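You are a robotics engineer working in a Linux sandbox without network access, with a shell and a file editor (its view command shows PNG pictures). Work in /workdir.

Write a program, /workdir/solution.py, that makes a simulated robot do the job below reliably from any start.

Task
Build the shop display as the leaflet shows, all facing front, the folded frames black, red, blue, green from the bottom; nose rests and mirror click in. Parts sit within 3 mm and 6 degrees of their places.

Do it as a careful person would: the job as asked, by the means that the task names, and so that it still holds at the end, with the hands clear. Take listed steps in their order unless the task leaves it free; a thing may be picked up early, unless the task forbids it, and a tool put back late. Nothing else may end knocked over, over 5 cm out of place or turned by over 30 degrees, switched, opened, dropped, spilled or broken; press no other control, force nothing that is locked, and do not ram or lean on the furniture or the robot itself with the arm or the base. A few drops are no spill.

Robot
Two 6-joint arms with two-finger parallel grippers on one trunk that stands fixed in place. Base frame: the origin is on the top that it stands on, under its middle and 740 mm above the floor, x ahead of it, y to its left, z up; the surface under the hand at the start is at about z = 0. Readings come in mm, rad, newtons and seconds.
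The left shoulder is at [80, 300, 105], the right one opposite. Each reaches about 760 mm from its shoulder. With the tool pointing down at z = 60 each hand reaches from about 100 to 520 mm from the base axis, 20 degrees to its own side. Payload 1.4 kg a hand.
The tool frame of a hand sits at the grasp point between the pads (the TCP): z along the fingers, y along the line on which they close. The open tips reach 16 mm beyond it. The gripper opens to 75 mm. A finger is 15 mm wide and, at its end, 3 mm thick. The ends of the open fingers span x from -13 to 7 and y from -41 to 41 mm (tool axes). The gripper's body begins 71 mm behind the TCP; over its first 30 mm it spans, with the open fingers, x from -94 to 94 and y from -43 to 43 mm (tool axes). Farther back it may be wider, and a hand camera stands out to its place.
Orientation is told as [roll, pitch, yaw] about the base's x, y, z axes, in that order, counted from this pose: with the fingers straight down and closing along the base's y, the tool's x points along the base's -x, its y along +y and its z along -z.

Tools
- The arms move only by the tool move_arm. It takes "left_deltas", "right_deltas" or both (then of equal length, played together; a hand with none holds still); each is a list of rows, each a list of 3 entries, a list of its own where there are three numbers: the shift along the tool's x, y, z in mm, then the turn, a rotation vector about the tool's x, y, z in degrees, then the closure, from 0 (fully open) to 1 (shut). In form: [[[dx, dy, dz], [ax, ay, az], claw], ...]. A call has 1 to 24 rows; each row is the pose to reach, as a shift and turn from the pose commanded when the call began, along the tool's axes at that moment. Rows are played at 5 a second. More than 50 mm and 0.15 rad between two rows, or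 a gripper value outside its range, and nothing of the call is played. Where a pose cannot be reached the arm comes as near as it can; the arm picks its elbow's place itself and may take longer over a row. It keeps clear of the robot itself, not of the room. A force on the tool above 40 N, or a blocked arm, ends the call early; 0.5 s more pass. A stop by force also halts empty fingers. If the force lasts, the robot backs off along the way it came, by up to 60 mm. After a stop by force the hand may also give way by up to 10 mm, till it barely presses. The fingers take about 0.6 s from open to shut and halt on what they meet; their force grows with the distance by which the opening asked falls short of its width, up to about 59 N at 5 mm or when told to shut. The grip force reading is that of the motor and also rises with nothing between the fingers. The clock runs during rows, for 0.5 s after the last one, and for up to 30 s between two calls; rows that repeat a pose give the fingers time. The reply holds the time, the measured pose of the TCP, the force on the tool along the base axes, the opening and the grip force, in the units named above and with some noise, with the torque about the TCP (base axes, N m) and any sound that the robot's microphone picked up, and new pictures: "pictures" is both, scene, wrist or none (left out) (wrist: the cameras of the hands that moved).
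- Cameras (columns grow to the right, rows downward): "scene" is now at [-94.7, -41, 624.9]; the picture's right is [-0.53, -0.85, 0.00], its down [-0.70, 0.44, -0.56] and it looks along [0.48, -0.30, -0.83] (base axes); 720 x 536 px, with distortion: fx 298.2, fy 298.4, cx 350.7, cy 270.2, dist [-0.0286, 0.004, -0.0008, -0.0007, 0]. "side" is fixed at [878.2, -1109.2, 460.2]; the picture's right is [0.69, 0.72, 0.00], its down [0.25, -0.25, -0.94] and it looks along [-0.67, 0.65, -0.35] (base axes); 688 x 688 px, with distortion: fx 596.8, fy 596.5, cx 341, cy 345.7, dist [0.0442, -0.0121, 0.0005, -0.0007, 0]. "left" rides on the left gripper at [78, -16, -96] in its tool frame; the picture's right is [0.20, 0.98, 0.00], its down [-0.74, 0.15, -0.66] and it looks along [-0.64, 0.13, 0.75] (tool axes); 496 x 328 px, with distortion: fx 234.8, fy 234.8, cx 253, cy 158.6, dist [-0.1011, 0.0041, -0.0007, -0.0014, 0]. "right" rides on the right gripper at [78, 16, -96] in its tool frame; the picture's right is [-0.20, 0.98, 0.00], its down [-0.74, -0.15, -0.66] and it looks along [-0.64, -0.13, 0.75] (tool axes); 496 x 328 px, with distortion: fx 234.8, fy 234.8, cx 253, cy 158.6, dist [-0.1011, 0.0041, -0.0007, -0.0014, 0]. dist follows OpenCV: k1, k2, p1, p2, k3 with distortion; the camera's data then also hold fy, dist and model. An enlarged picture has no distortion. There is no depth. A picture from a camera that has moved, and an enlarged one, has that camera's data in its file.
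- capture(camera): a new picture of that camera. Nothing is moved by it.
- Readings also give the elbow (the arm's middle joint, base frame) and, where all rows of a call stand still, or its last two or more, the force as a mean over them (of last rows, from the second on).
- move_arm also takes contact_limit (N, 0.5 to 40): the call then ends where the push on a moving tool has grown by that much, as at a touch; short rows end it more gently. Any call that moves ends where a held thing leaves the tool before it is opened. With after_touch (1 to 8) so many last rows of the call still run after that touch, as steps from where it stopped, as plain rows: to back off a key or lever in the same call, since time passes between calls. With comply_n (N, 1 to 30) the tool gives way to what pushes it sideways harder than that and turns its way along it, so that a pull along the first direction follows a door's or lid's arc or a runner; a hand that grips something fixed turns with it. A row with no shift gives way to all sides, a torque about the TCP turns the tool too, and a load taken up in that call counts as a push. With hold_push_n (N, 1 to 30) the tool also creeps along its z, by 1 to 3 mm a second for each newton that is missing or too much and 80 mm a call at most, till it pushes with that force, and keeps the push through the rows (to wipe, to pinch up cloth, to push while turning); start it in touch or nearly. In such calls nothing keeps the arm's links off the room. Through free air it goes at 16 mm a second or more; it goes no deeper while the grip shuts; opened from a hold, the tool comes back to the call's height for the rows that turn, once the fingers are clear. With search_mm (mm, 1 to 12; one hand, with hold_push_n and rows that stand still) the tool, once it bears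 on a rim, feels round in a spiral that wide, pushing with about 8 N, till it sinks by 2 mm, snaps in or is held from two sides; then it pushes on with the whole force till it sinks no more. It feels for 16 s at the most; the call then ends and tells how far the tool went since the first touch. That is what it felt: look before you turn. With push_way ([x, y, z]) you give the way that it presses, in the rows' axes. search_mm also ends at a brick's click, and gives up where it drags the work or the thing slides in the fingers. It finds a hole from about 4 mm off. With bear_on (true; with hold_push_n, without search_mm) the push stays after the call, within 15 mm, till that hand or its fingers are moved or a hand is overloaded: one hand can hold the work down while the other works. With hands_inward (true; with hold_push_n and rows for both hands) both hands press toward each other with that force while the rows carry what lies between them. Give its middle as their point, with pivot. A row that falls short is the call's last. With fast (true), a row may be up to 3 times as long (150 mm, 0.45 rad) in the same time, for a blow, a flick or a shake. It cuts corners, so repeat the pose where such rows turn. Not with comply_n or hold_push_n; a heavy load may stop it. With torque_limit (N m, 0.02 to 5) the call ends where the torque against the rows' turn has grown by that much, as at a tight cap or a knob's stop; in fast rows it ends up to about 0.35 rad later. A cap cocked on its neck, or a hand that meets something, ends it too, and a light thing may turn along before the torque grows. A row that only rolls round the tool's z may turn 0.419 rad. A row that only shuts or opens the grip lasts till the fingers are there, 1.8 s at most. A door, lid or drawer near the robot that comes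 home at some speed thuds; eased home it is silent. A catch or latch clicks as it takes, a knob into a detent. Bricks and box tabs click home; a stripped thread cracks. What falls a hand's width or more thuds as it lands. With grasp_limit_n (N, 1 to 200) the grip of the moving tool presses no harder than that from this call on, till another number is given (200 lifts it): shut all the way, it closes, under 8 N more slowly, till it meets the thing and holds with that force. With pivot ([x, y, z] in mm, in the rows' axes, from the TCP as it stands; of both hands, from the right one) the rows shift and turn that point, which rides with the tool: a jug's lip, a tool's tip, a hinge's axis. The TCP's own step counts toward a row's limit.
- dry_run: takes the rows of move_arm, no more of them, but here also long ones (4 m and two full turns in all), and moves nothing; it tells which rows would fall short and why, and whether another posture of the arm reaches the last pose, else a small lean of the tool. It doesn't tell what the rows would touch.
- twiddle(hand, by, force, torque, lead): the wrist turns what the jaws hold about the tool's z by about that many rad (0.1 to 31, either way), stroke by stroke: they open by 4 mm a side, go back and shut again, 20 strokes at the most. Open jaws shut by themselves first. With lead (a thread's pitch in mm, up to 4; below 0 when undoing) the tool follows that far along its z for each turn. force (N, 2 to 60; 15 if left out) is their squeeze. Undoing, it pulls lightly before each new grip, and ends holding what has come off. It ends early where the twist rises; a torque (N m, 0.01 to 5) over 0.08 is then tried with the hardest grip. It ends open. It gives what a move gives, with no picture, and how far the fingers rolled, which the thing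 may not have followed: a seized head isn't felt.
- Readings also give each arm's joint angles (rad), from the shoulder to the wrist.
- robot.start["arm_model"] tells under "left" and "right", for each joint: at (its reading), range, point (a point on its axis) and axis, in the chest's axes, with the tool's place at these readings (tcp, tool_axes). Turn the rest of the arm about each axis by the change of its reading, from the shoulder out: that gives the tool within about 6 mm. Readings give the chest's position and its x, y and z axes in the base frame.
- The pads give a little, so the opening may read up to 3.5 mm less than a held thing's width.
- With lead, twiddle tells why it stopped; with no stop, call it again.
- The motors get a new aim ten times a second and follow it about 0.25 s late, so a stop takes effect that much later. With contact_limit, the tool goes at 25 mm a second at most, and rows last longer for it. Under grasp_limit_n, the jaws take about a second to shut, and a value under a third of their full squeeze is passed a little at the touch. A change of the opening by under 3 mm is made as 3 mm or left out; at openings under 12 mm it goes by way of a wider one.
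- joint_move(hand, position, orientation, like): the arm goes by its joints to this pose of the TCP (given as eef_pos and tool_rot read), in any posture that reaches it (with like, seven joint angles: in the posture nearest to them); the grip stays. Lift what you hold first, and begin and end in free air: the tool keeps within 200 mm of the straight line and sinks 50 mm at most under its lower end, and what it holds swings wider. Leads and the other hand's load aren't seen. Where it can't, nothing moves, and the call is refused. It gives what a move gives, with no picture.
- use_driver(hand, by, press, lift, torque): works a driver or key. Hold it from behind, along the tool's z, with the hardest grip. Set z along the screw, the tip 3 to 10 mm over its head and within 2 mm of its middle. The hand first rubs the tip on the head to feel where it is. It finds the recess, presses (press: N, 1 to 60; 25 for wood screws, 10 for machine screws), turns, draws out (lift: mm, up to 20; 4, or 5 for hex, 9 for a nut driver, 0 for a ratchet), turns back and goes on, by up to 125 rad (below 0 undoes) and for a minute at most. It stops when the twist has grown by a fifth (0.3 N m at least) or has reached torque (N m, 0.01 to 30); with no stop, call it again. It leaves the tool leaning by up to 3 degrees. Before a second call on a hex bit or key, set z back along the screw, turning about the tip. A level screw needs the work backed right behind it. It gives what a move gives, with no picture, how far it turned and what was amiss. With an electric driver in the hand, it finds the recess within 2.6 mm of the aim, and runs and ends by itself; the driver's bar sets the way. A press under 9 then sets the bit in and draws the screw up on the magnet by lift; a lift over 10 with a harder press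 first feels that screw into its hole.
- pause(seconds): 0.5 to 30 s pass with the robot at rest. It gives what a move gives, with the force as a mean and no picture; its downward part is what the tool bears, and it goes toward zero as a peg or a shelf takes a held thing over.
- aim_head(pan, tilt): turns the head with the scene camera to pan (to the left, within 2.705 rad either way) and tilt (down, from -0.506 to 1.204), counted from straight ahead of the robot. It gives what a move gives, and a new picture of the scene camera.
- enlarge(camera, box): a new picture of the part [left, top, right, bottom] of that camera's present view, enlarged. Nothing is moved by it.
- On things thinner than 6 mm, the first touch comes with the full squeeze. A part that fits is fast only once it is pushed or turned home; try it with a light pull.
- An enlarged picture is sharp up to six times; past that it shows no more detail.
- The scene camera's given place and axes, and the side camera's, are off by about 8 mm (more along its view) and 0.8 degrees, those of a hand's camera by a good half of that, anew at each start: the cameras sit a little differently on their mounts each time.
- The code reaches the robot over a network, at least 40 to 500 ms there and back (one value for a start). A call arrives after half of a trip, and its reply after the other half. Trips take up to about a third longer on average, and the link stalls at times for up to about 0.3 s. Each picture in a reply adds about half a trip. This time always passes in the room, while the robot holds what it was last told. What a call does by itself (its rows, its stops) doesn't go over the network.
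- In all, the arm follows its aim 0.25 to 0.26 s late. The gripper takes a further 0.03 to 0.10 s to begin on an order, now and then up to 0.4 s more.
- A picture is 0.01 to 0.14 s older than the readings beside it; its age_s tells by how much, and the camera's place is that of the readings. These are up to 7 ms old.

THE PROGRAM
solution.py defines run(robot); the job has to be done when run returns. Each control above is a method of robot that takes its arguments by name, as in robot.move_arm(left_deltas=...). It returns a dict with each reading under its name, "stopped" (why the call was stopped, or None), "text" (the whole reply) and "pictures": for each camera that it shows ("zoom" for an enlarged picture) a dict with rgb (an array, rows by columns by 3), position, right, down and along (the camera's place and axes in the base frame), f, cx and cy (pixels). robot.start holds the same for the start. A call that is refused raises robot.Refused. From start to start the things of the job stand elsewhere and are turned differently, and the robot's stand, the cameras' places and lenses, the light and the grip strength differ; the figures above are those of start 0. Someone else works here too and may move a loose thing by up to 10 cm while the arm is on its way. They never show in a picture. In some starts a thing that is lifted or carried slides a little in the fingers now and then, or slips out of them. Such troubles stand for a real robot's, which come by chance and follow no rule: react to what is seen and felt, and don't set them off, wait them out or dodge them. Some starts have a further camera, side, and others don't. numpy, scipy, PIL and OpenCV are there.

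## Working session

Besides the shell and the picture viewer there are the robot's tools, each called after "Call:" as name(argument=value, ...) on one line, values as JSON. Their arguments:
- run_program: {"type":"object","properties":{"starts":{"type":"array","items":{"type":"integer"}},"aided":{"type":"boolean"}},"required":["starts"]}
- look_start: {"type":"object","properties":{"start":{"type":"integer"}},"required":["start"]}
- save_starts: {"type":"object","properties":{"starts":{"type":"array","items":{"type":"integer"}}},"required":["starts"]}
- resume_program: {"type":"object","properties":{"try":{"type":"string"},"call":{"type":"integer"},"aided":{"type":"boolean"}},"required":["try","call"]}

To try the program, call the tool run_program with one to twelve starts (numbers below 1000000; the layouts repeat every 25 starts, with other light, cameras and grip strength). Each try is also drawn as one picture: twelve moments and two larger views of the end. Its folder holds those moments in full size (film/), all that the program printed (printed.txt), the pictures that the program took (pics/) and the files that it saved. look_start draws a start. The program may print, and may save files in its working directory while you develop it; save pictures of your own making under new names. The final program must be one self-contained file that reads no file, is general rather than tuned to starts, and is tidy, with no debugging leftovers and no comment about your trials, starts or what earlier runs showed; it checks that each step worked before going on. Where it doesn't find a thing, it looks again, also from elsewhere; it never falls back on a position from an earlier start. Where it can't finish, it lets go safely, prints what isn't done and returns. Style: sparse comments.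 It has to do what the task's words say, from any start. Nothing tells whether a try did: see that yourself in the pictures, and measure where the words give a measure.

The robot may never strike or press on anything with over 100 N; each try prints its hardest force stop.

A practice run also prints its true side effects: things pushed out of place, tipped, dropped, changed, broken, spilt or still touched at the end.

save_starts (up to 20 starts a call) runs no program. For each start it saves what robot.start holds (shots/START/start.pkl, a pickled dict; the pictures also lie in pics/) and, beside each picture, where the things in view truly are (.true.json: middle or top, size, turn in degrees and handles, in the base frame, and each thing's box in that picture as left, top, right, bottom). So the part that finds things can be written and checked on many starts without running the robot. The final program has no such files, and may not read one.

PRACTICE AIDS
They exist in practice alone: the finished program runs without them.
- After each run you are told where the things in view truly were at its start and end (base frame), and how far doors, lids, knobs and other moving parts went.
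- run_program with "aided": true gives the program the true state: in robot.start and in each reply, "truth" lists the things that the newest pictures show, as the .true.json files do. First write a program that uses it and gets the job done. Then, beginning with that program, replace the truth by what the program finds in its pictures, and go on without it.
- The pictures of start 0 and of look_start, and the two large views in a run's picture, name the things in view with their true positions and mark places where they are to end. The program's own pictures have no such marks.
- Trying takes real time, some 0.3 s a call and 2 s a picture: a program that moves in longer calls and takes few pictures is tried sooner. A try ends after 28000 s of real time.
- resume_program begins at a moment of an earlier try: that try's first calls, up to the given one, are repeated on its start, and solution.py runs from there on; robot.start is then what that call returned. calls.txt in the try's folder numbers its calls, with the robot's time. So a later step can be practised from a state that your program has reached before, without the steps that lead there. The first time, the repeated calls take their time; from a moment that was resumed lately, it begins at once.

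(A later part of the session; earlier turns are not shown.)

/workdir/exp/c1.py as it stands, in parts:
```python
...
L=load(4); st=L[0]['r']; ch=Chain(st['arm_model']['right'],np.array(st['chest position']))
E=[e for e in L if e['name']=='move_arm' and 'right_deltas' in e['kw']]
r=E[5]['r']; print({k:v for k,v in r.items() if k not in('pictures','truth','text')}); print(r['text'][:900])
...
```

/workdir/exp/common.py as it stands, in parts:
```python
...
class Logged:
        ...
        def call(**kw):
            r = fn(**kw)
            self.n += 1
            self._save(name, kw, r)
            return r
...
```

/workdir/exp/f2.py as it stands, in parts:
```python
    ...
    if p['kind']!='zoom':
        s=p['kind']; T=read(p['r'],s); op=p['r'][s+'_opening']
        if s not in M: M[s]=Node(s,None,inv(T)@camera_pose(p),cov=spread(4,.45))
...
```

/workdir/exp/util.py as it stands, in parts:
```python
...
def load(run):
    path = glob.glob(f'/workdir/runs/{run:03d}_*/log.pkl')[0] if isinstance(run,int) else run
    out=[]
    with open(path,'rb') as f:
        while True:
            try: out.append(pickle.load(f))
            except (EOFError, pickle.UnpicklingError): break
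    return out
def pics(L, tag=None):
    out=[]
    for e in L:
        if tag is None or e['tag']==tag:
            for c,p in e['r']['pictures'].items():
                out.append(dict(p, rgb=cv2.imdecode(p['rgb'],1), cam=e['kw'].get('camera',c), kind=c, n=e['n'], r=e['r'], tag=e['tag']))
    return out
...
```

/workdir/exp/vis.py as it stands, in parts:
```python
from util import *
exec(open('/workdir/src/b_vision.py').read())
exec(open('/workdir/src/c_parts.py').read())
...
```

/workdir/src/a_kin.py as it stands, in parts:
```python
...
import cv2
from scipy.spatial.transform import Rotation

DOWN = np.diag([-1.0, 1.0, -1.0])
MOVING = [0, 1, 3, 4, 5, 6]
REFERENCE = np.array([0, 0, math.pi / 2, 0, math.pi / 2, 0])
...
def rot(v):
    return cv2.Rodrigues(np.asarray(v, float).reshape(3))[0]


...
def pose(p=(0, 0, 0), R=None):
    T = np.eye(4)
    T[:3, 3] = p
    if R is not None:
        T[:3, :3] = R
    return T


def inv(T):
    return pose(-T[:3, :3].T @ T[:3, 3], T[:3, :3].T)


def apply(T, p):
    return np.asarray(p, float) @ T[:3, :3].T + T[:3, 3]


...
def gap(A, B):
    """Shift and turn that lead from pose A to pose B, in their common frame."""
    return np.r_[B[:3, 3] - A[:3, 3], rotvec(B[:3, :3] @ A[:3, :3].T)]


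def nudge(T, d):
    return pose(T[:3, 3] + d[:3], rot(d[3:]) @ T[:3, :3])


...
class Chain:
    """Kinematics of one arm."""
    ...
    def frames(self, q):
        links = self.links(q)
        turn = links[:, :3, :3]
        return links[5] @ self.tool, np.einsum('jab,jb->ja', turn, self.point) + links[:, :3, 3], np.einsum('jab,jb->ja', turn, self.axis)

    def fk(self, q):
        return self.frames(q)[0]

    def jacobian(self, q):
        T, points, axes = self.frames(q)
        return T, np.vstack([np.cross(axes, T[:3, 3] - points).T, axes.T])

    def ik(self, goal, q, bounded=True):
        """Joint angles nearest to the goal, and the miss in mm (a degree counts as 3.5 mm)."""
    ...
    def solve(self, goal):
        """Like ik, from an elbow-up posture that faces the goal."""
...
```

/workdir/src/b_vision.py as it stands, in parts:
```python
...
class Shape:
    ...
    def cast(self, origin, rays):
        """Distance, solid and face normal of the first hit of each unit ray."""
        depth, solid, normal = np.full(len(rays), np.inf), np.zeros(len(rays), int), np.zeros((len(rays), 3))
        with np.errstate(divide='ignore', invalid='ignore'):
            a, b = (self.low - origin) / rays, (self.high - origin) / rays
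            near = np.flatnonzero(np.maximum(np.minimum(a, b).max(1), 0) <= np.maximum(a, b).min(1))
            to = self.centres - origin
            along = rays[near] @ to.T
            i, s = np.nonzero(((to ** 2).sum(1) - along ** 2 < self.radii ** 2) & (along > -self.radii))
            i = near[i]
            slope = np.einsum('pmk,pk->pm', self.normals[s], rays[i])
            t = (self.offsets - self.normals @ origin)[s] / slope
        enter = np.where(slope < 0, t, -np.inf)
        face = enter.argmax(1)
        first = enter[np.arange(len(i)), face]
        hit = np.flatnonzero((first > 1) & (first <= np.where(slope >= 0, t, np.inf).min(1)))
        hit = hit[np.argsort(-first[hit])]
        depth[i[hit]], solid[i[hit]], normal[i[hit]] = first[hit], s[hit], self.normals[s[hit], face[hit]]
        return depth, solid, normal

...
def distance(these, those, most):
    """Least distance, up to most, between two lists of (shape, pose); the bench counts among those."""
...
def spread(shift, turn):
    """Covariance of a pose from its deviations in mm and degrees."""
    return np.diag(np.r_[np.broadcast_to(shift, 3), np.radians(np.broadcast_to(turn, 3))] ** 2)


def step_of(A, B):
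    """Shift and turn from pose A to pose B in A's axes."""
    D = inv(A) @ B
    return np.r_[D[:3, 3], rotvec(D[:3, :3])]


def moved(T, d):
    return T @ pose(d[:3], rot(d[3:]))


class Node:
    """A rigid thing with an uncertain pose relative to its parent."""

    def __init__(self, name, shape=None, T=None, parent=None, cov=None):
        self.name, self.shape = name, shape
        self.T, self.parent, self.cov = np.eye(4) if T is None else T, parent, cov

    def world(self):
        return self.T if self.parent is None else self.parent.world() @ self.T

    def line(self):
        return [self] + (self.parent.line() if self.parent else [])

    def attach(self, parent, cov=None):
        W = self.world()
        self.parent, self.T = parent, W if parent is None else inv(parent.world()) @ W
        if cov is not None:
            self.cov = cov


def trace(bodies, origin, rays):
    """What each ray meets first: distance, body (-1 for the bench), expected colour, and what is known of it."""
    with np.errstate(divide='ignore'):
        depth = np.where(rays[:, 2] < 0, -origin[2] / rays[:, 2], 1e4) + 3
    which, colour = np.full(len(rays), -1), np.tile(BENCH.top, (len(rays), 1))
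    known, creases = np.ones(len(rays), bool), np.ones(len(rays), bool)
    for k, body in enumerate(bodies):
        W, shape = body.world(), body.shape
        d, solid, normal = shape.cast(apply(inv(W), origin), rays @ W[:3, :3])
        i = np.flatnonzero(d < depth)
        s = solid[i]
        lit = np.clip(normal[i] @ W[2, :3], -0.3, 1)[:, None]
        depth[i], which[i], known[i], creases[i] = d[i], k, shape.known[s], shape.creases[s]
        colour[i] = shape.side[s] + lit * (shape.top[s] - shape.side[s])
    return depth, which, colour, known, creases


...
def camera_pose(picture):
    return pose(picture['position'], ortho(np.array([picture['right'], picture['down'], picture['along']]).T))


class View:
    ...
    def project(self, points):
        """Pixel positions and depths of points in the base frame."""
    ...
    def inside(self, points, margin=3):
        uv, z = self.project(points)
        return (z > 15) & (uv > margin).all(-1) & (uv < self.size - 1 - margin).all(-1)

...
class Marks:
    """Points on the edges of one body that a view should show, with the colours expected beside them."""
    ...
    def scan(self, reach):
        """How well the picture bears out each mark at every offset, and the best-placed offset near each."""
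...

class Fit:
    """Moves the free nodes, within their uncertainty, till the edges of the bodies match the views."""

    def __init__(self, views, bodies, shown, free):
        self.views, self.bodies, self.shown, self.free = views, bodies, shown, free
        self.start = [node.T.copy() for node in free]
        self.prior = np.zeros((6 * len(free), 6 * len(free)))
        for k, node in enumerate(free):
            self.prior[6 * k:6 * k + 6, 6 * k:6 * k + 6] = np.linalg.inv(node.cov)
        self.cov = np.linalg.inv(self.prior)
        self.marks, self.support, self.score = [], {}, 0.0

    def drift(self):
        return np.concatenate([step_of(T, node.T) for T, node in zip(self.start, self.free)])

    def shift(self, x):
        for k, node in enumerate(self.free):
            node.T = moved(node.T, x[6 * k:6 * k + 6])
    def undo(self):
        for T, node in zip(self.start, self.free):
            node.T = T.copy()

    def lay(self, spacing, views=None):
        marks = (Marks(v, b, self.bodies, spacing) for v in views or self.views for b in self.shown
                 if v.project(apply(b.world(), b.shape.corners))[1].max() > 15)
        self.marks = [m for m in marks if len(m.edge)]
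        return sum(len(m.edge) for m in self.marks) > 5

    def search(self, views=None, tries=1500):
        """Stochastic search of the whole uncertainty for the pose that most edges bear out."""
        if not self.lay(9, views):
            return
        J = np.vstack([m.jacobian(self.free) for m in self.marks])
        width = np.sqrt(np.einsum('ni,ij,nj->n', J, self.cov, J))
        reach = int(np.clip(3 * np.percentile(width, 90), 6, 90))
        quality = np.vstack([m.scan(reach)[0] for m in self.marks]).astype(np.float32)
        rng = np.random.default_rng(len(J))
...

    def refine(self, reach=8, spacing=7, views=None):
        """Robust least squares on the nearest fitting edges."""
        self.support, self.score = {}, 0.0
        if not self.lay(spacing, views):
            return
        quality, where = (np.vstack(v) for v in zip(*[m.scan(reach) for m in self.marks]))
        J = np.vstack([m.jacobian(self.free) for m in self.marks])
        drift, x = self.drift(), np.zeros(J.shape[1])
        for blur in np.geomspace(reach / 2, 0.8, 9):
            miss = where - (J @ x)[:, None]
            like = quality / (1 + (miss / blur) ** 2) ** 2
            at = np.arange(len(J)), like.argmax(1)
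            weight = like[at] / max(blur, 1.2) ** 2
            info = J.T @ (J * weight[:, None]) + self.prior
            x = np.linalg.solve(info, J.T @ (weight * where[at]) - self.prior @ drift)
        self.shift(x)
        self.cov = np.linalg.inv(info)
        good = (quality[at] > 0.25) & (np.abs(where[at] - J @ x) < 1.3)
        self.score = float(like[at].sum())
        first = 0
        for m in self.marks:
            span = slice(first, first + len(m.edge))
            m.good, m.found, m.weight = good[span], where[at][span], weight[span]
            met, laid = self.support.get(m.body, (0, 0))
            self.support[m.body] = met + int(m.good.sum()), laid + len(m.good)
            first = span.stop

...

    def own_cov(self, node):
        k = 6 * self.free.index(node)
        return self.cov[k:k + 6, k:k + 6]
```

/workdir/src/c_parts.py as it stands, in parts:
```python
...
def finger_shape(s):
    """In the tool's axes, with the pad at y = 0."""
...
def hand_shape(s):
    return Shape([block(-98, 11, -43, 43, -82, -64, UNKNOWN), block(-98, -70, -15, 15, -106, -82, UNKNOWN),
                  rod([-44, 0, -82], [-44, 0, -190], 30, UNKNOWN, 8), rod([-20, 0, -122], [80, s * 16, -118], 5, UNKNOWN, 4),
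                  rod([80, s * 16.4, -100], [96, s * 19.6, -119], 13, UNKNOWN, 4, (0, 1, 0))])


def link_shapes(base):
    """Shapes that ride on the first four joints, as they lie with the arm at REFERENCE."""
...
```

View /workdir/tmp/m.png

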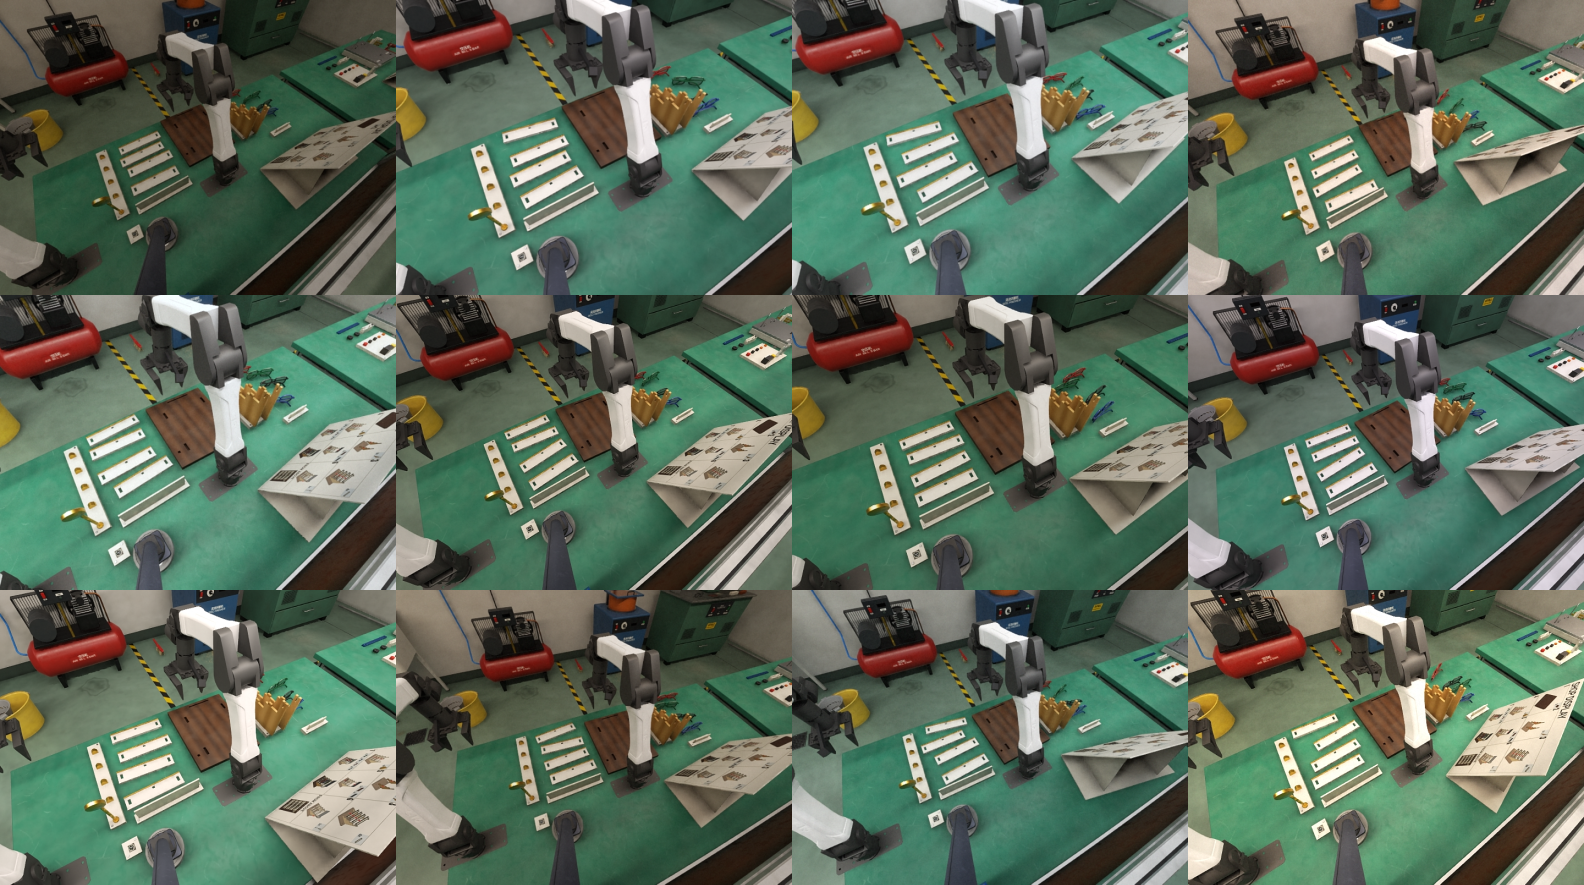

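```bash
cd /workdir/exp; python - <<'EOF'
from util import *
np.set_printoptions(precision=6)
L=load(4)
P=[p for p in pics(L) if p['kind']=='right'][:4]
for p in P: print(p['position'],p['right'],p['along'])
P=[p for p in pics(L) if p['kind']=='zoom'][:3]
for p in P: print({k:v for k,v in p.items() if k not in('rgb','r')},p['rgb'].shape)
st=L[0]['r'];print({k:v for k,v in st['pictures']['scene'].items() if k!='rgb'}); print(st['arm_model']['right'])
EOF
cat t1.py | head -30; cat t2.py | head -40; ls ../old; cat ../runs/006_start0/calls.txt | head -5
```

```text
[ 320.  -279.4  220.9] [0.2066 0.9784 0.008 ] [ 0.6364 -0.1281 -0.7606]
[ 318.2 -281.9  245.1] [0.2056 0.9786 0.0107] [ 0.651  -0.1286 -0.7481]
[ 357.1 -233.   242. ] [ 0.8272  0.562  -0.0107] [ 0.3545 -0.5363 -0.7659]
[ 333.5 -342.6  241.3] [-0.536   0.8441  0.0163] [ 0.5374  0.3559 -0.7646]
{'position': array([  878.2, -1109.2,   460.2]), 'right': array([0.6944, 0.7196, 0.    ]), 'down': array([ 0.2542, -0.2453, -0.9355]), 'along': array([-0.6732,  0.6496, -0.3532]), 'f': 2100.5, 'cx': -217.5, 'cy': 584.9, 'age_s': 0.028, 'cam': 'side', 'kind': 'zoom', 'n': 4, 'tag': 'gripper'} (688, 688, 3)
{'position': array([  878.2, -1109.2,   460.2]), 'right': array([0.6944, 0.7196, 0.    ]), 'down': array([ 0.2542, -0.2453, -0.9355]), 'along': array([-0.6732,  0.6496, -0.3532]), 'f': 2089.4, 'cx': -219.7, 'cy': 571.5, 'age_s': 0.022, 'cam': 'side', 'kind': 'zoom', 'n': 6, 'tag': 'gripper'} (688, 688, 3)
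{'position': array([  878.2, -1109.2,   460.2]), 'right': array([0.6944, 0.7196, 0.    ]), 'down': array([ 0.2542, -0.2453, -0.9355]), 'along': array([-0.6732,  0.6496, -0.3532]), 'f': 2099.6, 'cx': -217.3, 'cy': 570.9, 'age_s': 0.052, 'cam': 'side', 'kind': 'zoom', 'n': 8, 'tag': 'gripper'} (688, 688, 3)
{'position': array([-94.7, -41. , 624.9]), 'right': array([-0.5318, -0.8469,  0.    ]), 'down': array([-0.7005,  0.4399, -0.562 ]), 'along': array([ 0.4759, -0.2989, -0.8272]), 'f': 298.2, 'cx': 350.7, 'cy': 270.2, 'fy': 298.4, 'dist': array([-0.0286,  0.004 , -0.0008, -0.0007,  0.    ]), 'model': 'radial', 'age_s': 0.036}
{'at': [0.0089, 0.44122, 0.0, 1.28683, 1.42087, 1.5619, 0.01361], 'range': [[-2.58309, 3.01942], [-1.53589, 2.05949], [0.0, 0.0], [0.03491, 3.05433], [-1.53589, 1.53589], [0.03491, 3.10669], [-2.05949, 2.05949]], 'point': [[60.0, -300.0, -40.9], [80.0, -299.8, 0.0], [80.0, -299.8, 0.0], [192.7, -298.8, 238.8], [444.1, -296.6, 259.7], [483.0, -296.2, 185.4], [443.3, -296.3, 150.4]], 'axis': [[0.0, 0.0, 1.0], [-0.0089, 1.0, 0.0], [0.0, 0.0, 0.0], [-0.0089, 1.0, 0.0], [-0.0089, 1.0, 0.0], [-0.9999, -0.0089, 0.0073], [-0.0074, 0.0088, -0.9999]], 'slides': [False, False, False, False, False, False, False], 'tcp': [398.3, -294.9, 19.7], 'tool_axes': [[-1.0, 0.0048, 0.0074], [0.0049, 1.0, 0.0087], [-0.0074, 0.0088, -0.9999]]}
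import sys; sys.path.insert(0,'/workdir/src')
from a_kin import *
import pickle
np.set_printoptions(precision=3, suppress=True, linewidth=200)
d=pickle.load(open('/workdir/shots/0/start.pkl','rb'))
C={s:Chain(d['arm_model'][s],np.array(d['chest position'])) for s in ('left','right')}
for s in C:
    c=C[s]
    q=np.array([0,0,np.pi/2,np.pi/2,np.pi/2,0])
    T,p,a=c.frames(q); print(s); print(T); print(p); print(a)
for i in range(1,5):
    d2=pickle.load(open(f'/workdir/shots/{i}/start.pkl','rb'))
    for s in C:
        c=Chain(d2['arm_model'][s],np.array(d2['chest position']))
        T,p,a=c.frames(np.array([0,0,np.pi/2,np.pi/2,np.pi/2,0])); print(i,s,T[:3,3],rotvec(T[:3,:3]@DOWN.T))
c=C['right']
print('max z tool down, yaw 0 / 90 / -90')
for x in (130,160,190,220,260,300,350,400,450,480):
  out=[]
  for yaw in (0,90,-90):
    zs=[z for z in range(0,300,5) if c.solve(pose([x,-324,z],rz(yaw)@DOWN))[1]<0.1]
    out.append((zs[0],zs[-1]) if zs else None)
  print(x,out)
import sys; sys.path.insert(0,'/workdir/src')
from a_kin import *
import pickle
np.set_printoptions(precision=1, suppress=True, linewidth=200)
d=pickle.load(open('/workdir/shots/0/start.pkl','rb'))
c=Chain(d['arm_model']['right'],np.array(d['chest position']))
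L=pickle.load(open('/workdir/runs/003_start0/log.pkl','rb'))
q0=L[-1][0]
for i,(q,r) in enumerate(L):
    j=i//18
    T=pose(r['right_eef_pos'],Rotation.from_euler('xyz',r['right_tool_rot']).as_matrix()@DOWN)
    qm=np.array(r['right_joint angles'])[MOVING]
    qi,_=c.ik(T,qm)
    if i%18==0: print('joint',j, 'fk gap',gap(c.fk(qm),T)*[1,1,1,1e3,1e3,1e3], (qi-qm)*1e3)
    print('%5.0f:%5.0f'%((q-q0)[j]*1e3,(qm-q0)[j]*1e3),end=' ')
    if i%18==17: print()
    if i%18 in(6,14,16): print('[',(qm-q)*1e3, r['right_wrist_force'],']')
a_kin.py
b_vision.py
c_parts.py
1 1.2 s joint_move
2 2.4 s joint_move
3 2.7 s enlarge
4 3.0 s enlarge
5 3.4 s enlarge
```

```bash
cd /workdir/exp; python t2.py | cut -c1-260 | head -40; cat e3.py | head -40
```

```text
joint 0 fk gap [ 0.3 -0.2  0.1  0.2 -1.4 -1.9] [-1.  -0.2 -0.4 -0.9 -0.2  0.9]
   10:    9    20:   14    30:   26    40:   33    42:   38    44:   38    50:   42 [ [-7.9  5.2 -5.3 -0.5 -8.7  9.2] [0.0, 0.7, 0.3] ]
   45:   44    40:   40    35:   38    30:   37    25:   30    20:   28    10:   17     0:    7 [ [ 7.1  4.2 -5.3 -0.5 -6.7  5.2] [0.2, 0.2, 0.7] ]
  -10:   -3   -20:  -12 [ [ 8.1  4.2 -5.3 -0.5 -6.7  5.2] [0.8, 0.4, -0.7] ]
    0:   -5 
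joint 1 fk gap [-0.  -0.2 -0.1  0.3  0.6 -2.9] [-1.3  0.5 -0.1  0.2 -0.3  1.6]
   10:    4    20:    5    30:    5    40:   19    42:   19    44:   23    50:   28 [ [ -2.9 -21.8  -3.3  -1.5  -6.7   5.2] [-0.7, 0.5, 0.3] ]
   45:   30    40:   30    35:   30    30:   30    25:   30    20:   30    10:   28     0:   18 [ [-1.9 18.2 -3.3 -1.5 -6.7  5.2] [2.3, 0.5, 1.4] ]
  -10:    9   -20:   -5 [ [-1.9 15.2 -2.3 -1.5 -6.7  5.2] [3.6, 0.3, 0.4] ]
    0:   -5 
joint 2 fk gap [ 0.3  0.2  0.1  1.2 -1.4  0.1] [ 0.   0.1 -0.8 -0.6 -1.2 -0.1]
   10:    4    20:    5    30:   23    40:   26    42:   33    44:   37    50:   39 [ [  0.1  -4.8 -11.3  -0.5  -3.7   5.2] [0.7, -0.9, 1.2] ]
   45:   39    40:   39    35:   39    30:   39    25:   39    20:   39    10:   26     0:   19 [ [-1.9 -2.8 18.7 -0.5 -4.7  5.2] [-1.9, 0.3, -1.8] ]
  -10:   16   -20:   -0 [ [ 0.1 -2.8 19.7 -1.5 -3.7  5.2] [-2.1, 0.2, -2.2] ]
    0:   -0 
joint 3 fk gap [ 0.   0.4  0.5  0.2 -0.4  0.1] [ 1.1 -0.1 -1.8  1.6 -0.2  1. ]
  -10:   -3   -20:  -14   -30:  -15   -40:  -26   -42:  -28   -44:  -28   -50:  -38 [ [ 0.1 -2.8 -0.3 11.5 -4.7  5.2] [-0.2, 0.3, -0.3] ]
  -45:  -40   -40:  -40   -35:  -40   -30:  -38   -25:  -38   -20:  -33   -10:  -22     0:  -15 [ [  0.1  -2.8  -0.3 -15.5  -3.7   5.2] [1.2, -0.9, 0.9] ]
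   10:   -7    20:    6 [ [  0.1  -2.8  -0.3 -14.5  -3.7   5.2] [-0.2, 0.2, -0.7] ]
    0:    4 
joint 4 fk gap [ 0.2  0.1  0.4  0.3 -2.4  0.1] [ 0.2 -1.2 -0.6 -0.6 -0.3  0.1]
   10:   -2    20:    9    30:   19    40:   29    42:   31    44:   33    50:   36 [ [ -2.9  -2.8  -0.3   3.5 -13.7   3.2] [0.8, 0.1, -0.1] ]
   45:   36    40:   35    35:   35    30:   33    25:   33    20:   29    10:   19     0:   10 [ [-1.9 -2.8  1.7  3.5 10.3  3.2] [-0.6, 0.4, 0.0] ]
  -10:    0   -20:  -11 [ [ 0.1 -2.8  1.7  3.5  9.3  3.2] [-0.8, 0.6, 0.0] ]
    0:   -7 
joint 5 fk gap [ 0.7  0.3  0.1  0.3 -0.4  0.1] [ 0.9  2.5 -3.3  0.4 -0.3  0.8]
   10:    3    20:   14    30:   21    40:   26    42:   28    44:   30    50:   38 [ [ -1.9  -2.8   1.7   1.5  -4.7 -11.8] [0.6, -0.7, 1.0] ]
   45:   38    40:   37    35:   37    30:   37    25:   37    20:   24    10:   21     0:   10 [ [-2.9 -2.8  3.7  1.5 -4.7 10.2] [0.7, -0.7, 0.6] ]
  -10:    2   -20:   -9 [ [ 0.1 -2.8  3.7  1.5 -4.7 11.2] [0.6, -0.4, 0.2] ]
    0:   -7 
def run(robot):
    robot = Logged(robot)
    R = Simple(robot, 'right')
    R.sync(pose([320, -320, 110], DOWN))
    R.line(R.cmd)
    c = R.chain
    rng = np.random.default_rng(1)
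    band = np.array([8, 20, 17, 14, 11, 11]) * 1e-3
    q0 = R.q.copy()
    def play(qs, kind, **info):
        before = R.joints()
        R.rows([c.fk(q) for q in qs])
        robot.note('trial', kind=kind, before=before, after=R.joints(), qs=np.array(qs), **info)
    sg = np.array([1, 1, -1, 1, 1, 1])
    for amp, n, per in ((2.5, 10, 1), (2.0, 6, 1), (3.0, 14, 1), (2.0, 6, 2)):
        for k in range(12):
            goal = q0 + rng.uniform(-1, 1, 6) * 0.015
            A = np.linspace(amp, 0.9, n)
            qs = [goal + sg * band * a * (-1) ** i for i, a in enumerate(A) for _ in range(per)] + [goal]
            try:
                play(qs, 'dither', goal=goal, amp=amp, n=n, per=per)
            except robot.Refused as e:
                print(e)
    for n in (1, 2, 4):
        for k in range(30):
            q = R.joints()
            s = np.where(rng.random(6) < 0.5 + (q0 - q) / 0.06, 1, -1) * band * rng.uniform(0.8, 2.0 if n > 1 else 2.6, 6)
            try:
                play([q + s] * n + [q], 'pulse', s=s, n=n)
            except robot.Refused as e:
                print(e)
```

```bash
cd /workdir; python - <<'EOF'
s=open('src/b_vision.py').read()
old=s[s.index('class Fit:'):s.index('    def drift(self):')]
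new='''class Fit:
    """Moves the free nodes, within their joint uncertainty, till the edges of the shown bodies match the views."""

    def __init__(self, views, bodies, shown, free, cov):
        self.views, self.bodies, self.shown, self.free = views, bodies, shown, free
        self.start = [node.T.copy() for node in free]
        self.before, self.cov, self.prior = cov, cov, np.linalg.inv(cov)
        self.marks, self.support, self.score = [], {}, 0.0

'''
s=s.replace(old,new)
old=s[s.index('    def search(self'):s.index('    def refine(self')]
new='''    def search(self, tries=1200):
        """Stochastic search of the whole uncertainty for the poses that most edges bear out."""
        if not self.lay(9):
            return
        rng = np.random.default_rng(len(self.marks))
        root = np.linalg.cholesky(self.before)
        J = np.vstack([m.jacobian(self.free) for m in self.marks]) @ root
        width = np.linalg.norm(J, axis=1)
        reach = int(np.clip(3 * np.percentile(width, 90), 6, 90))
        quality = np.vstack([m.scan(reach)[0] for m in self.marks]).astype(np.float32)
        pick = rng.permutation(len(J))[:500]
        J, quality = J[pick], quality[pick]
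        _, sizes, axes = np.linalg.svd(J, full_matrices=False)
        axes = axes[:int(np.clip((sizes > 0.6 * len(J) ** 0.5).sum(), 2, 12))]
        J, drift = J @ axes.T, axes @ np.linalg.solve(root, self.drift())
        size, best, blur = 1.0, np.zeros((1, len(axes))), max(np.median(width) / 4, 1.2)
        while True:
            field = quality.copy()
            for k in range(1, min(int(2.5 * blur), reach) + 1):
                near = np.float32(math.exp(-0.5 * (k / blur) ** 2))
                field[:, k:] = np.maximum(field[:, k:], near * quality[:, :-k])
                field[:, :-k] = np.maximum(field[:, :-k], near * quality[:, k:])
            for _ in range(2):
                x = best[rng.integers(len(best), size=tries)] + size * rng.standard_normal((tries, len(axes)))
                x[:len(best)] = best
                at = np.clip(np.rint(x @ J.T).astype(np.int32) + reach, 0, 2 * reach)
                score = field[np.arange(len(J)), at].sum(1) - 0.5 * ((x + drift) ** 2).sum(1)
                best = x[np.argsort(-score)[:tries // 40]]
                size *= 0.7
            if blur <= 1.2:
                break
            blur = max(blur * 0.6, 1.2)
        self.shift(root @ axes.T @ best[0])

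'''
s=s.replace(old,new)
s=s.replace('''    def lay(self, spacing, views=None):
        marks = (Marks(v, b, self.bodies, spacing) for v in views or self.views for b in self.shown
                 if v.project(apply(b.world(), b.shape.corners))[1].max() > 15)
''','''    def lay(self, spacing):
        marks = (Marks(v, b, self.bodies, spacing) for v in self.views for b in self.shown
                 if v.inside(apply(b.world(), b.shape.hull.points)).any())
''')
s=s.replace("def refine(self, reach=8, spacing=7, views=None):","def refine(self, reach=8, spacing=7):").replace("self.lay(spacing, views)","self.lay(spacing)")
s=s.replace('''            near = np.flatnonzero(np.maximum(np.minimum(a, b).max(1), 0) <= np.maximum(a, b).min(1))
''','''            near = np.flatnonzero(np.maximum(np.minimum(a, b).max(1), 0) <= np.maximum(a, b).min(1))
            if not len(near):
                return depth, solid, normal
''')
old=s[s.index('class Node:'):s.index('def trace(')]
new='''class Node:
    """A rigid thing with a pose relative to its parent."""

    def __init__(self, name, shape=None, T=None, parent=None):
        self.name, self.shape = name, shape
        self.T, self.parent = np.eye(4) if T is None else T, parent

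    def world(self):
        return self.T if self.parent is None else self.parent.world() @ self.T

    def line(self):
        return [self] + (self.parent.line() if self.parent else [])

    def attach(self, parent):
        W = self.world()
        self.parent, self.T = parent, W if parent is None else inv(parent.world()) @ W

    def placed(self):
        return self.shape, self.world()

    def sensitivity(self):
        return np.eye(6)

    def correct(self, step):
        self.T = moved(self.T, step)


'''
s=s.replace(old,new)
s=s[:s.index('    def own_cov')].rstrip()+'''


class Belief:
    """One covariance over the errors of the arms, the cameras and the things, narrowed by every fit."""

    def __init__(self):
        self.cov, self.spans = np.zeros((0, 0)), {}

    def reset(self, node, cov):
        """Forgets what was known of the node's error."""
        if node not in self.spans:
            self.spans[node] = slice(len(self.cov), len(self.cov) + len(cov))
            self.cov = np.pad(self.cov, (0, len(cov)))
        self.cov[self.spans[node]] = self.cov[:, self.spans[node]] = 0
        self.loosen(node, cov)

    def loosen(self, node, cov):
        self.cov[self.spans[node], self.spans[node]] += cov

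    def fade(self, node, keep, cov):
        """Lets the node's errors lose memory: so much of each is kept, the rest is drawn anew."""
        self.cov[self.spans[node]] *= keep[:, None]
        self.cov[:, self.spans[node]] *= keep
        self.loosen(node, cov * (1 - keep ** 2))

    def link(self, nodes):
        link = np.zeros((6 * len(nodes), len(self.cov)))
        for k, node in enumerate(nodes):
            link[6 * k:6 * k + 6, self.spans[node]] = node.sensitivity()
        return link

    def fit(self, views, bodies, shown):
        used = {node for end in shown + [v.camera for v in views] for node in end.line()}
        free = [node for node in self.spans if node in used]
        link = self.link(free)
        return Fit(views, bodies, shown, free, link @ self.cov @ link.T + np.kron(np.eye(len(free)), spread(0.12, 0.05)))

    def accept(self, fit):
        drift = fit.drift()
        fit.undo()
        gain = self.cov @ self.link(fit.free).T @ fit.prior
        self.cov -= gain @ (fit.before - fit.cov) @ gain.T
        self.cov = (self.cov + self.cov.T) / 2
        step = gain @ drift
        for node, span in self.spans.items():
            node.correct(step[span])

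    def doubt(self, body, other, point=(0, 0, 0)):
        """Standard deviations, along the base axes, of a point of the body relative to the other body."""
        p = apply(body.world(), point)
        nodes = [n for n in self.spans if (n in body.line()) != (n in other.line())]
        blocks = []
        for node in nodes:
            W = node.world()
            blocks.append(np.c_[W[:3, :3], np.cross(W[:3, :3].T, p - W[:3, 3]).T] * (1 if node in body.line() else -1))
        J = np.hstack(blocks) @ self.link(nodes)
        return np.sqrt(np.diag(J @ self.cov @ J.T))
'''
open('src/b_vision.py','w').write(s)
EOF
cat > src/d_arm.py <<'EOF'


# ---------------------------------------------------------------- the arms

FRICTION = np.array([8, 20, 17, 14, 11, 11]) * 1e-3
STIFFNESS = np.array([80, 80, 80, 10, 10, 10.0])
SHAKE = FRICTION * [1, 1, -1, 1, 1, 1]
LEVERS = np.array([380, 380, 330, 200, 180, 100.0])
OPEN = 75.0
ROOM = 22.0


class Trouble(Exception):
    """A step did not work out."""


class Hand(Node):
    """The true tool frame, from the joint readings and what has been learnt of their errors.

    The errors are, six each: the arm's footing, the joints' zeros, their give under gravity,
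    the gripper's mount, and a remainder that holds for the present posture only.
    """

    COV = np.diag(np.concatenate([np.diag(spread(3, 1)), np.full(6, 0.03) ** 2, np.array([0.1, 1, 1.5, 8, 15, 0.1]) ** 2 * 1e-6,
                                  np.diag(spread(0.5, 0.2)), np.diag(spread(0.5, 0.15))]))

    def __init__(self, name, shape, chain):
        super().__init__(name, shape)
        self.chain, self.q = chain, chain.at
        self.errors = np.zeros(30)
        self.errors[12:18] = np.array([0, 0.5, 1, 10, 15, 0]) * 1e-3

    def weight(self, q):
        """Torque of gravity on each joint, in N m."""
        T, p, axes = self.chain.frames(q)
        mass = np.array([0, 1.2, 1, 0.4, 0.4, 0.7])[:, None]
        centres = np.array([p[0], (p[1] + p[2]) / 2, (p[2] + p[3]) / 2, p[4], p[5], apply(T, [-44, 0, -90])])
        moment = np.cumsum((mass * centres)[::-1], 0)[::-1] - np.cumsum(mass[::-1], 0)[::-1] * p
        return (np.cross(moment, [0, 0, -9.81e-3]) * axes).sum(1)

    def bent(self, q):
        return q + self.errors[6:12] + self.errors[12:18] * self.weight(q)

    def footing(self):
        foot = self.chain.point[0]
        return pose(foot + self.errors[:3], rot(self.errors[3:6])) @ pose(-foot)

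    def links(self, q):
        """True motion of the links, and the true tool frame, at these readings."""
        links = self.footing() @ self.chain.links(self.bent(q))
        return links, moved(links[5] @ self.chain.tool, self.errors[18:24] + self.errors[24:])

    def joints(self, goal, seed=None):
        """Readings at which the tool truly lies at the goal, and the miss."""
        q, miss = self.chain.solve(goal) if seed is None else (seed, 0)
        for _ in range(3):
            q, miss = self.chain.ik(goal @ inv(self.links(q)[1]) @ self.chain.fk(q), q)
        return q, miss

    def sensitivity(self):
        J = self.chain.jacobian(self.bent(self.q))[1]
        foot = np.eye(6)
        foot[:3, 3:] = np.cross(np.eye(3), self.T[:3, 3] - self.chain.point[0]).T
        local = np.kron(np.eye(2), self.T[:3, :3].T)
        return np.hstack([local @ foot, local @ J, local @ J * self.weight(self.q), np.eye(6), np.eye(6)])

    def correct(self, step):
        self.errors = self.errors + step
        self.T = self.links(self.q)[1]


class Link(Node):
    def __init__(self, shape, hand, index):
        super().__init__('link', shape)
        self.hand, self.index, self.key = hand, index, None
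        self.home = inv(hand.chain.links(REFERENCE)[index])

    def world(self):
        key = self.hand.q.tobytes() + self.hand.errors.tobytes()
        if key != self.key:
            self.key, self.T = key, self.hand.links(self.hand.q)[0][self.index] @ self.home
        return self.T


class Arm:
    """Plans and plays the motion of one arm. Postures are given as the joint readings to be reached."""

    def __init__(self, rig, side):
        start = rig.robot.start
        self.rig, self.side, self.belief = rig, side, rig.belief
        self.chain = Chain(start['arm_model'][side], np.array(start['chest position']))
        self.hand = Hand(side + ' hand', hand_shape(1 if side == 'right' else -1), self.chain)
        self.fingers = [Node('finger', finger_shape(s), parent=self.hand) for s in (1, -1)]
        self.links = [Link(shape, self.hand, k) for k, shape in enumerate(link_shapes(self.chain.point[0] * [1, 1, 0]))]
        self.camera = Node(side, T=inv(self.pose_read(start)) @ camera_pose(start['pictures'][side]), parent=self.hand)
        self.belief.reset(self.hand, Hand.COV)
        self.belief.reset(self.camera, spread(4.5, 0.5))
        self.aim, self.sag = None, np.zeros(6)
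        self.width, self.load = OPEN, None
        self.read(start)

    @property
    def q(self):
        return self.hand.q

    def pose_read(self, reply):
        turn = Rotation.from_euler('xyz', reply[self.side + '_tool_rot']).as_matrix()
        return pose(reply[self.side + '_eef_pos'], turn @ DOWN)

    def read(self, reply):
        q = np.array(reply[self.side + '_joint angles'])[MOVING]
        T, J = self.chain.jacobian(q)
        weight = np.repeat([1 / 0.12, 1 / 8e-4], 3)
        J = J * weight[:, None]
        q = q + np.linalg.solve(J.T @ J + np.eye(6) / 6e-4 ** 2, J.T @ (gap(T, self.pose_read(reply)) * weight))
        keep = np.r_[np.ones(24), np.full(6, math.exp(-np.abs(q - self.q).max() / 0.4))]
        self.belief.fade(self.hand, keep, Hand.COV)
        self.hand.q = q
        self.hand.correct((keep - 1) * self.hand.errors)
        self.opening, self.force = reply[self.side + '_opening'], np.array(reply[self.side + '_wrist_force'])
        for finger, s in zip(self.fingers, (1, -1)):
            finger.T = pose([0, s * self.opening / 2, 0])

    def bodies(self):
        return self.links + [self.hand] + self.fingers

    def outline(self, q, width, load=None):
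        """Shapes and poses of the moving links, the hand and its load (shape, pose in the hand) in a posture."""
        links, T = self.hand.links(q)
        parts = [(link.shape, links[link.index] @ link.home) for link in self.links[1:]] + [(self.hand.shape, T)]
        parts += [(finger.shape, T @ pose([0, s * width / 2, 0])) for finger, s in zip(self.fingers, (1, -1))]
        return parts + ([(load[0], T @ load[1])] if load else [])

    # ------------------------------------------------------------ playing rows

    def sync(self):
        """Makes the commanded posture known, at the start and after a stop."""
        aim = np.clip(self.q + self.sag, self.chain.low + 0.005, self.chain.high - 0.005)
        T = self.chain.fk(aim)
        self.rig.call('joint_move', hand=self.side, position=T[:3, 3].tolist(), like=np.insert(aim, 2, 0).tolist(),
                      orientation=Rotation.from_matrix(T[:3, :3] @ DOWN).as_euler('xyz').tolist())
        self.aim = aim

    def play(self, aims, **options):
        """Commands the postures, one a row."""
        if self.aim is None:
            self.sync()
        rows, last = [], self.aim
        for aim in np.clip(aims, self.chain.low + 0.002, self.chain.high - 0.002):
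            step = gap(self.chain.fk(last), self.chain.fk(aim))
            n = int(max(np.linalg.norm(step[:3]) / 46, np.linalg.norm(step[3:]) / 0.14, np.abs(aim - last).max() / 0.2)) + 1
            rows += list(np.linspace(last, aim, n + 1)[1:])
            last = aim
        for part in np.array_split(rows, -(-len(rows) // 24)):
            steps = [step_of(self.chain.fk(self.aim), self.chain.fk(aim)) for aim in part]
            deltas = [[d[:3].tolist(), np.degrees(d[3:]).tolist(), 1 - self.width / OPEN] for d in steps]
            reply = self.rig.call('move_arm', **{self.side + '_deltas': deltas}, **options)
            self.aim = None if reply['stopped'] else part[-1]
            if reply['stopped']:
                raise Trouble(f"the {self.side} arm was stopped: {reply['stopped']}")

    def follow(self, path):
        """Runs through the postures, each joint commanded ahead by its friction, and ends at ease."""
        path = np.array(path)
        lead = np.tanh(np.diff(path, axis=0, prepend=[self.q]) / 6e-4) * FRICTION * 0.9
        self.play(np.vstack([path + lead, path[-1] + lead[-1], path[-1]]) + self.sag)

    def jog(self, path, sizes):
        """Runs through the postures while rocking each joint by so many times its friction."""
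        aims = [q + SHAKE * size * (-1) ** k for k, (q, size) in enumerate(zip(path, sizes)) for _ in range(2)]
        self.play(np.array(aims + [path[-1]]) + self.sag)

    def settle(self, q, size=2.0, n=6):
        """Rocks the joints into the middle of their friction, and learns how far they sag."""
        self.jog([q] * n, np.linspace(size, 0.9, n))
        self.sag = self.sag + 0.8 * (q - self.q)

    def straight(self, goal, step):
        """Postures along the straight line to a pose."""
        d, q, path = gap(self.hand.T, goal), self.q, []
        n = int(max(np.linalg.norm(d[:3]), 200 * np.linalg.norm(d[3:])) / step) + 1
        for k in range(1, n + 1):
            q, miss = self.hand.joints(nudge(self.hand.T, d * k / n), q)
            if miss > 4:
                raise Trouble(f'the {self.side} arm cannot follow a line')
            path.append(q)
        return path

    def grip(self, width, force=None):
        self.width = min(max(width, 0), OPEN)
        self.play([self.q + self.sag] * (7 if force else 3), **({'grasp_limit_n': force} if force else {}))

    # ------------------------------------------------------------ planning

    def room(self, q, obstacles):
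        load = self.load and (self.load.shape, self.load.T)
        return distance(self.outline(q, max(self.opening, self.width), load), obstacles, ROOM + 15)

    def route(self, goal, obstacles):
        """Corners of a short way to the goal that keeps clear of the obstacles: a roadmap, checked lazily."""
        def span(a, b):
            return np.linalg.norm((a - b) * LEVERS, axis=-1)

        def free(q):
            return self.room(q, obstacles) >= min([ROOM] + [room - 0.7 + 0.1 * span(q, end) for end, room in ends])

        def clear(a, b):
            n = 2 ** int(np.log2(span(a, b) / 10 + 2))
            return all(free(a + (b - a) * k / n) for k in sorted(range(1, n), key=lambda k: -(k & -k)))

        ends = [(q, self.room(q, obstacles)) for q in (self.q, goal)]
        nodes, known, rng = [self.q, goal], {}, np.random.default_rng(0)
        for extra in (0, 40, 80, 160):
            for _ in range(extra):
                q = self.q + (goal - self.q) * np.clip(rng.uniform(-0.6, 1.6), 0, 1)
                T, size = self.chain.fk(q), rng.uniform(0.15, 1.3) ** 2
                shift = size * (rng.standard_normal(6) * [60, 50, 50, 0.1, 0.2, 0.15] + [20, 0, 110, 0, 0, 0])
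                q = np.clip(self.chain.ik(nudge(T, shift), q)[0], self.chain.low + 0.04, self.chain.high - 0.04)
                if free(q):
                    nodes.append(q)
            cost = span(np.array(nodes)[:, None], np.array(nodes)) + 25
            for (i, j), ok in known.items():
                cost[i, j] = cost[j, i] = cost[i, j] * ok
            for _ in range(2 * extra + 1):
                back = dijkstra(cost, indices=1, return_predecessors=True)[1]
                if back[0] < 0:
                    break
                way = [0]
                while way[-1] != 1:
                    way.append(back[way[-1]])
                for edge in map(lambda i, j: (min(i, j), max(i, j)), way, way[1:]):
                    if edge not in known:
                        known[edge] = clear(nodes[edge[0]], nodes[edge[1]])
                    if not known[edge]:
                        cost[edge] = cost[edge[::-1]] = 0
                        break
                else:
                    return [nodes[k] for k in way]
        raise Trouble(f'no clear way for the {self.side} arm')

    def travel(self, goal):
        """Goes to a posture, slowly where there is little room and at the corners."""
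        obstacles = self.rig.obstacles(self)
        corners, path = self.route(goal, obstacles), []
        for a, b in zip(corners, corners[1:]):
            length, done = np.linalg.norm((b - a) * LEVERS), 0
            while done < length:
                room = self.room(a + (b - a) * done / length, obstacles)
                done += min(6 + 1.2 * max(room, 0), 14 + 0.8 * done, 6 + 0.55 * (length - done))
                path.append(a + (b - a) * min(done / length, 1))
        if path:
            self.follow(path)
EOF
sed -i 's/^from scipy.spatial.transform import Rotation/from scipy.sparse.csgraph import dijkstra\nfrom scipy.spatial.transform import Rotation/' src/a_kin.py
```

```text
(no output)
```

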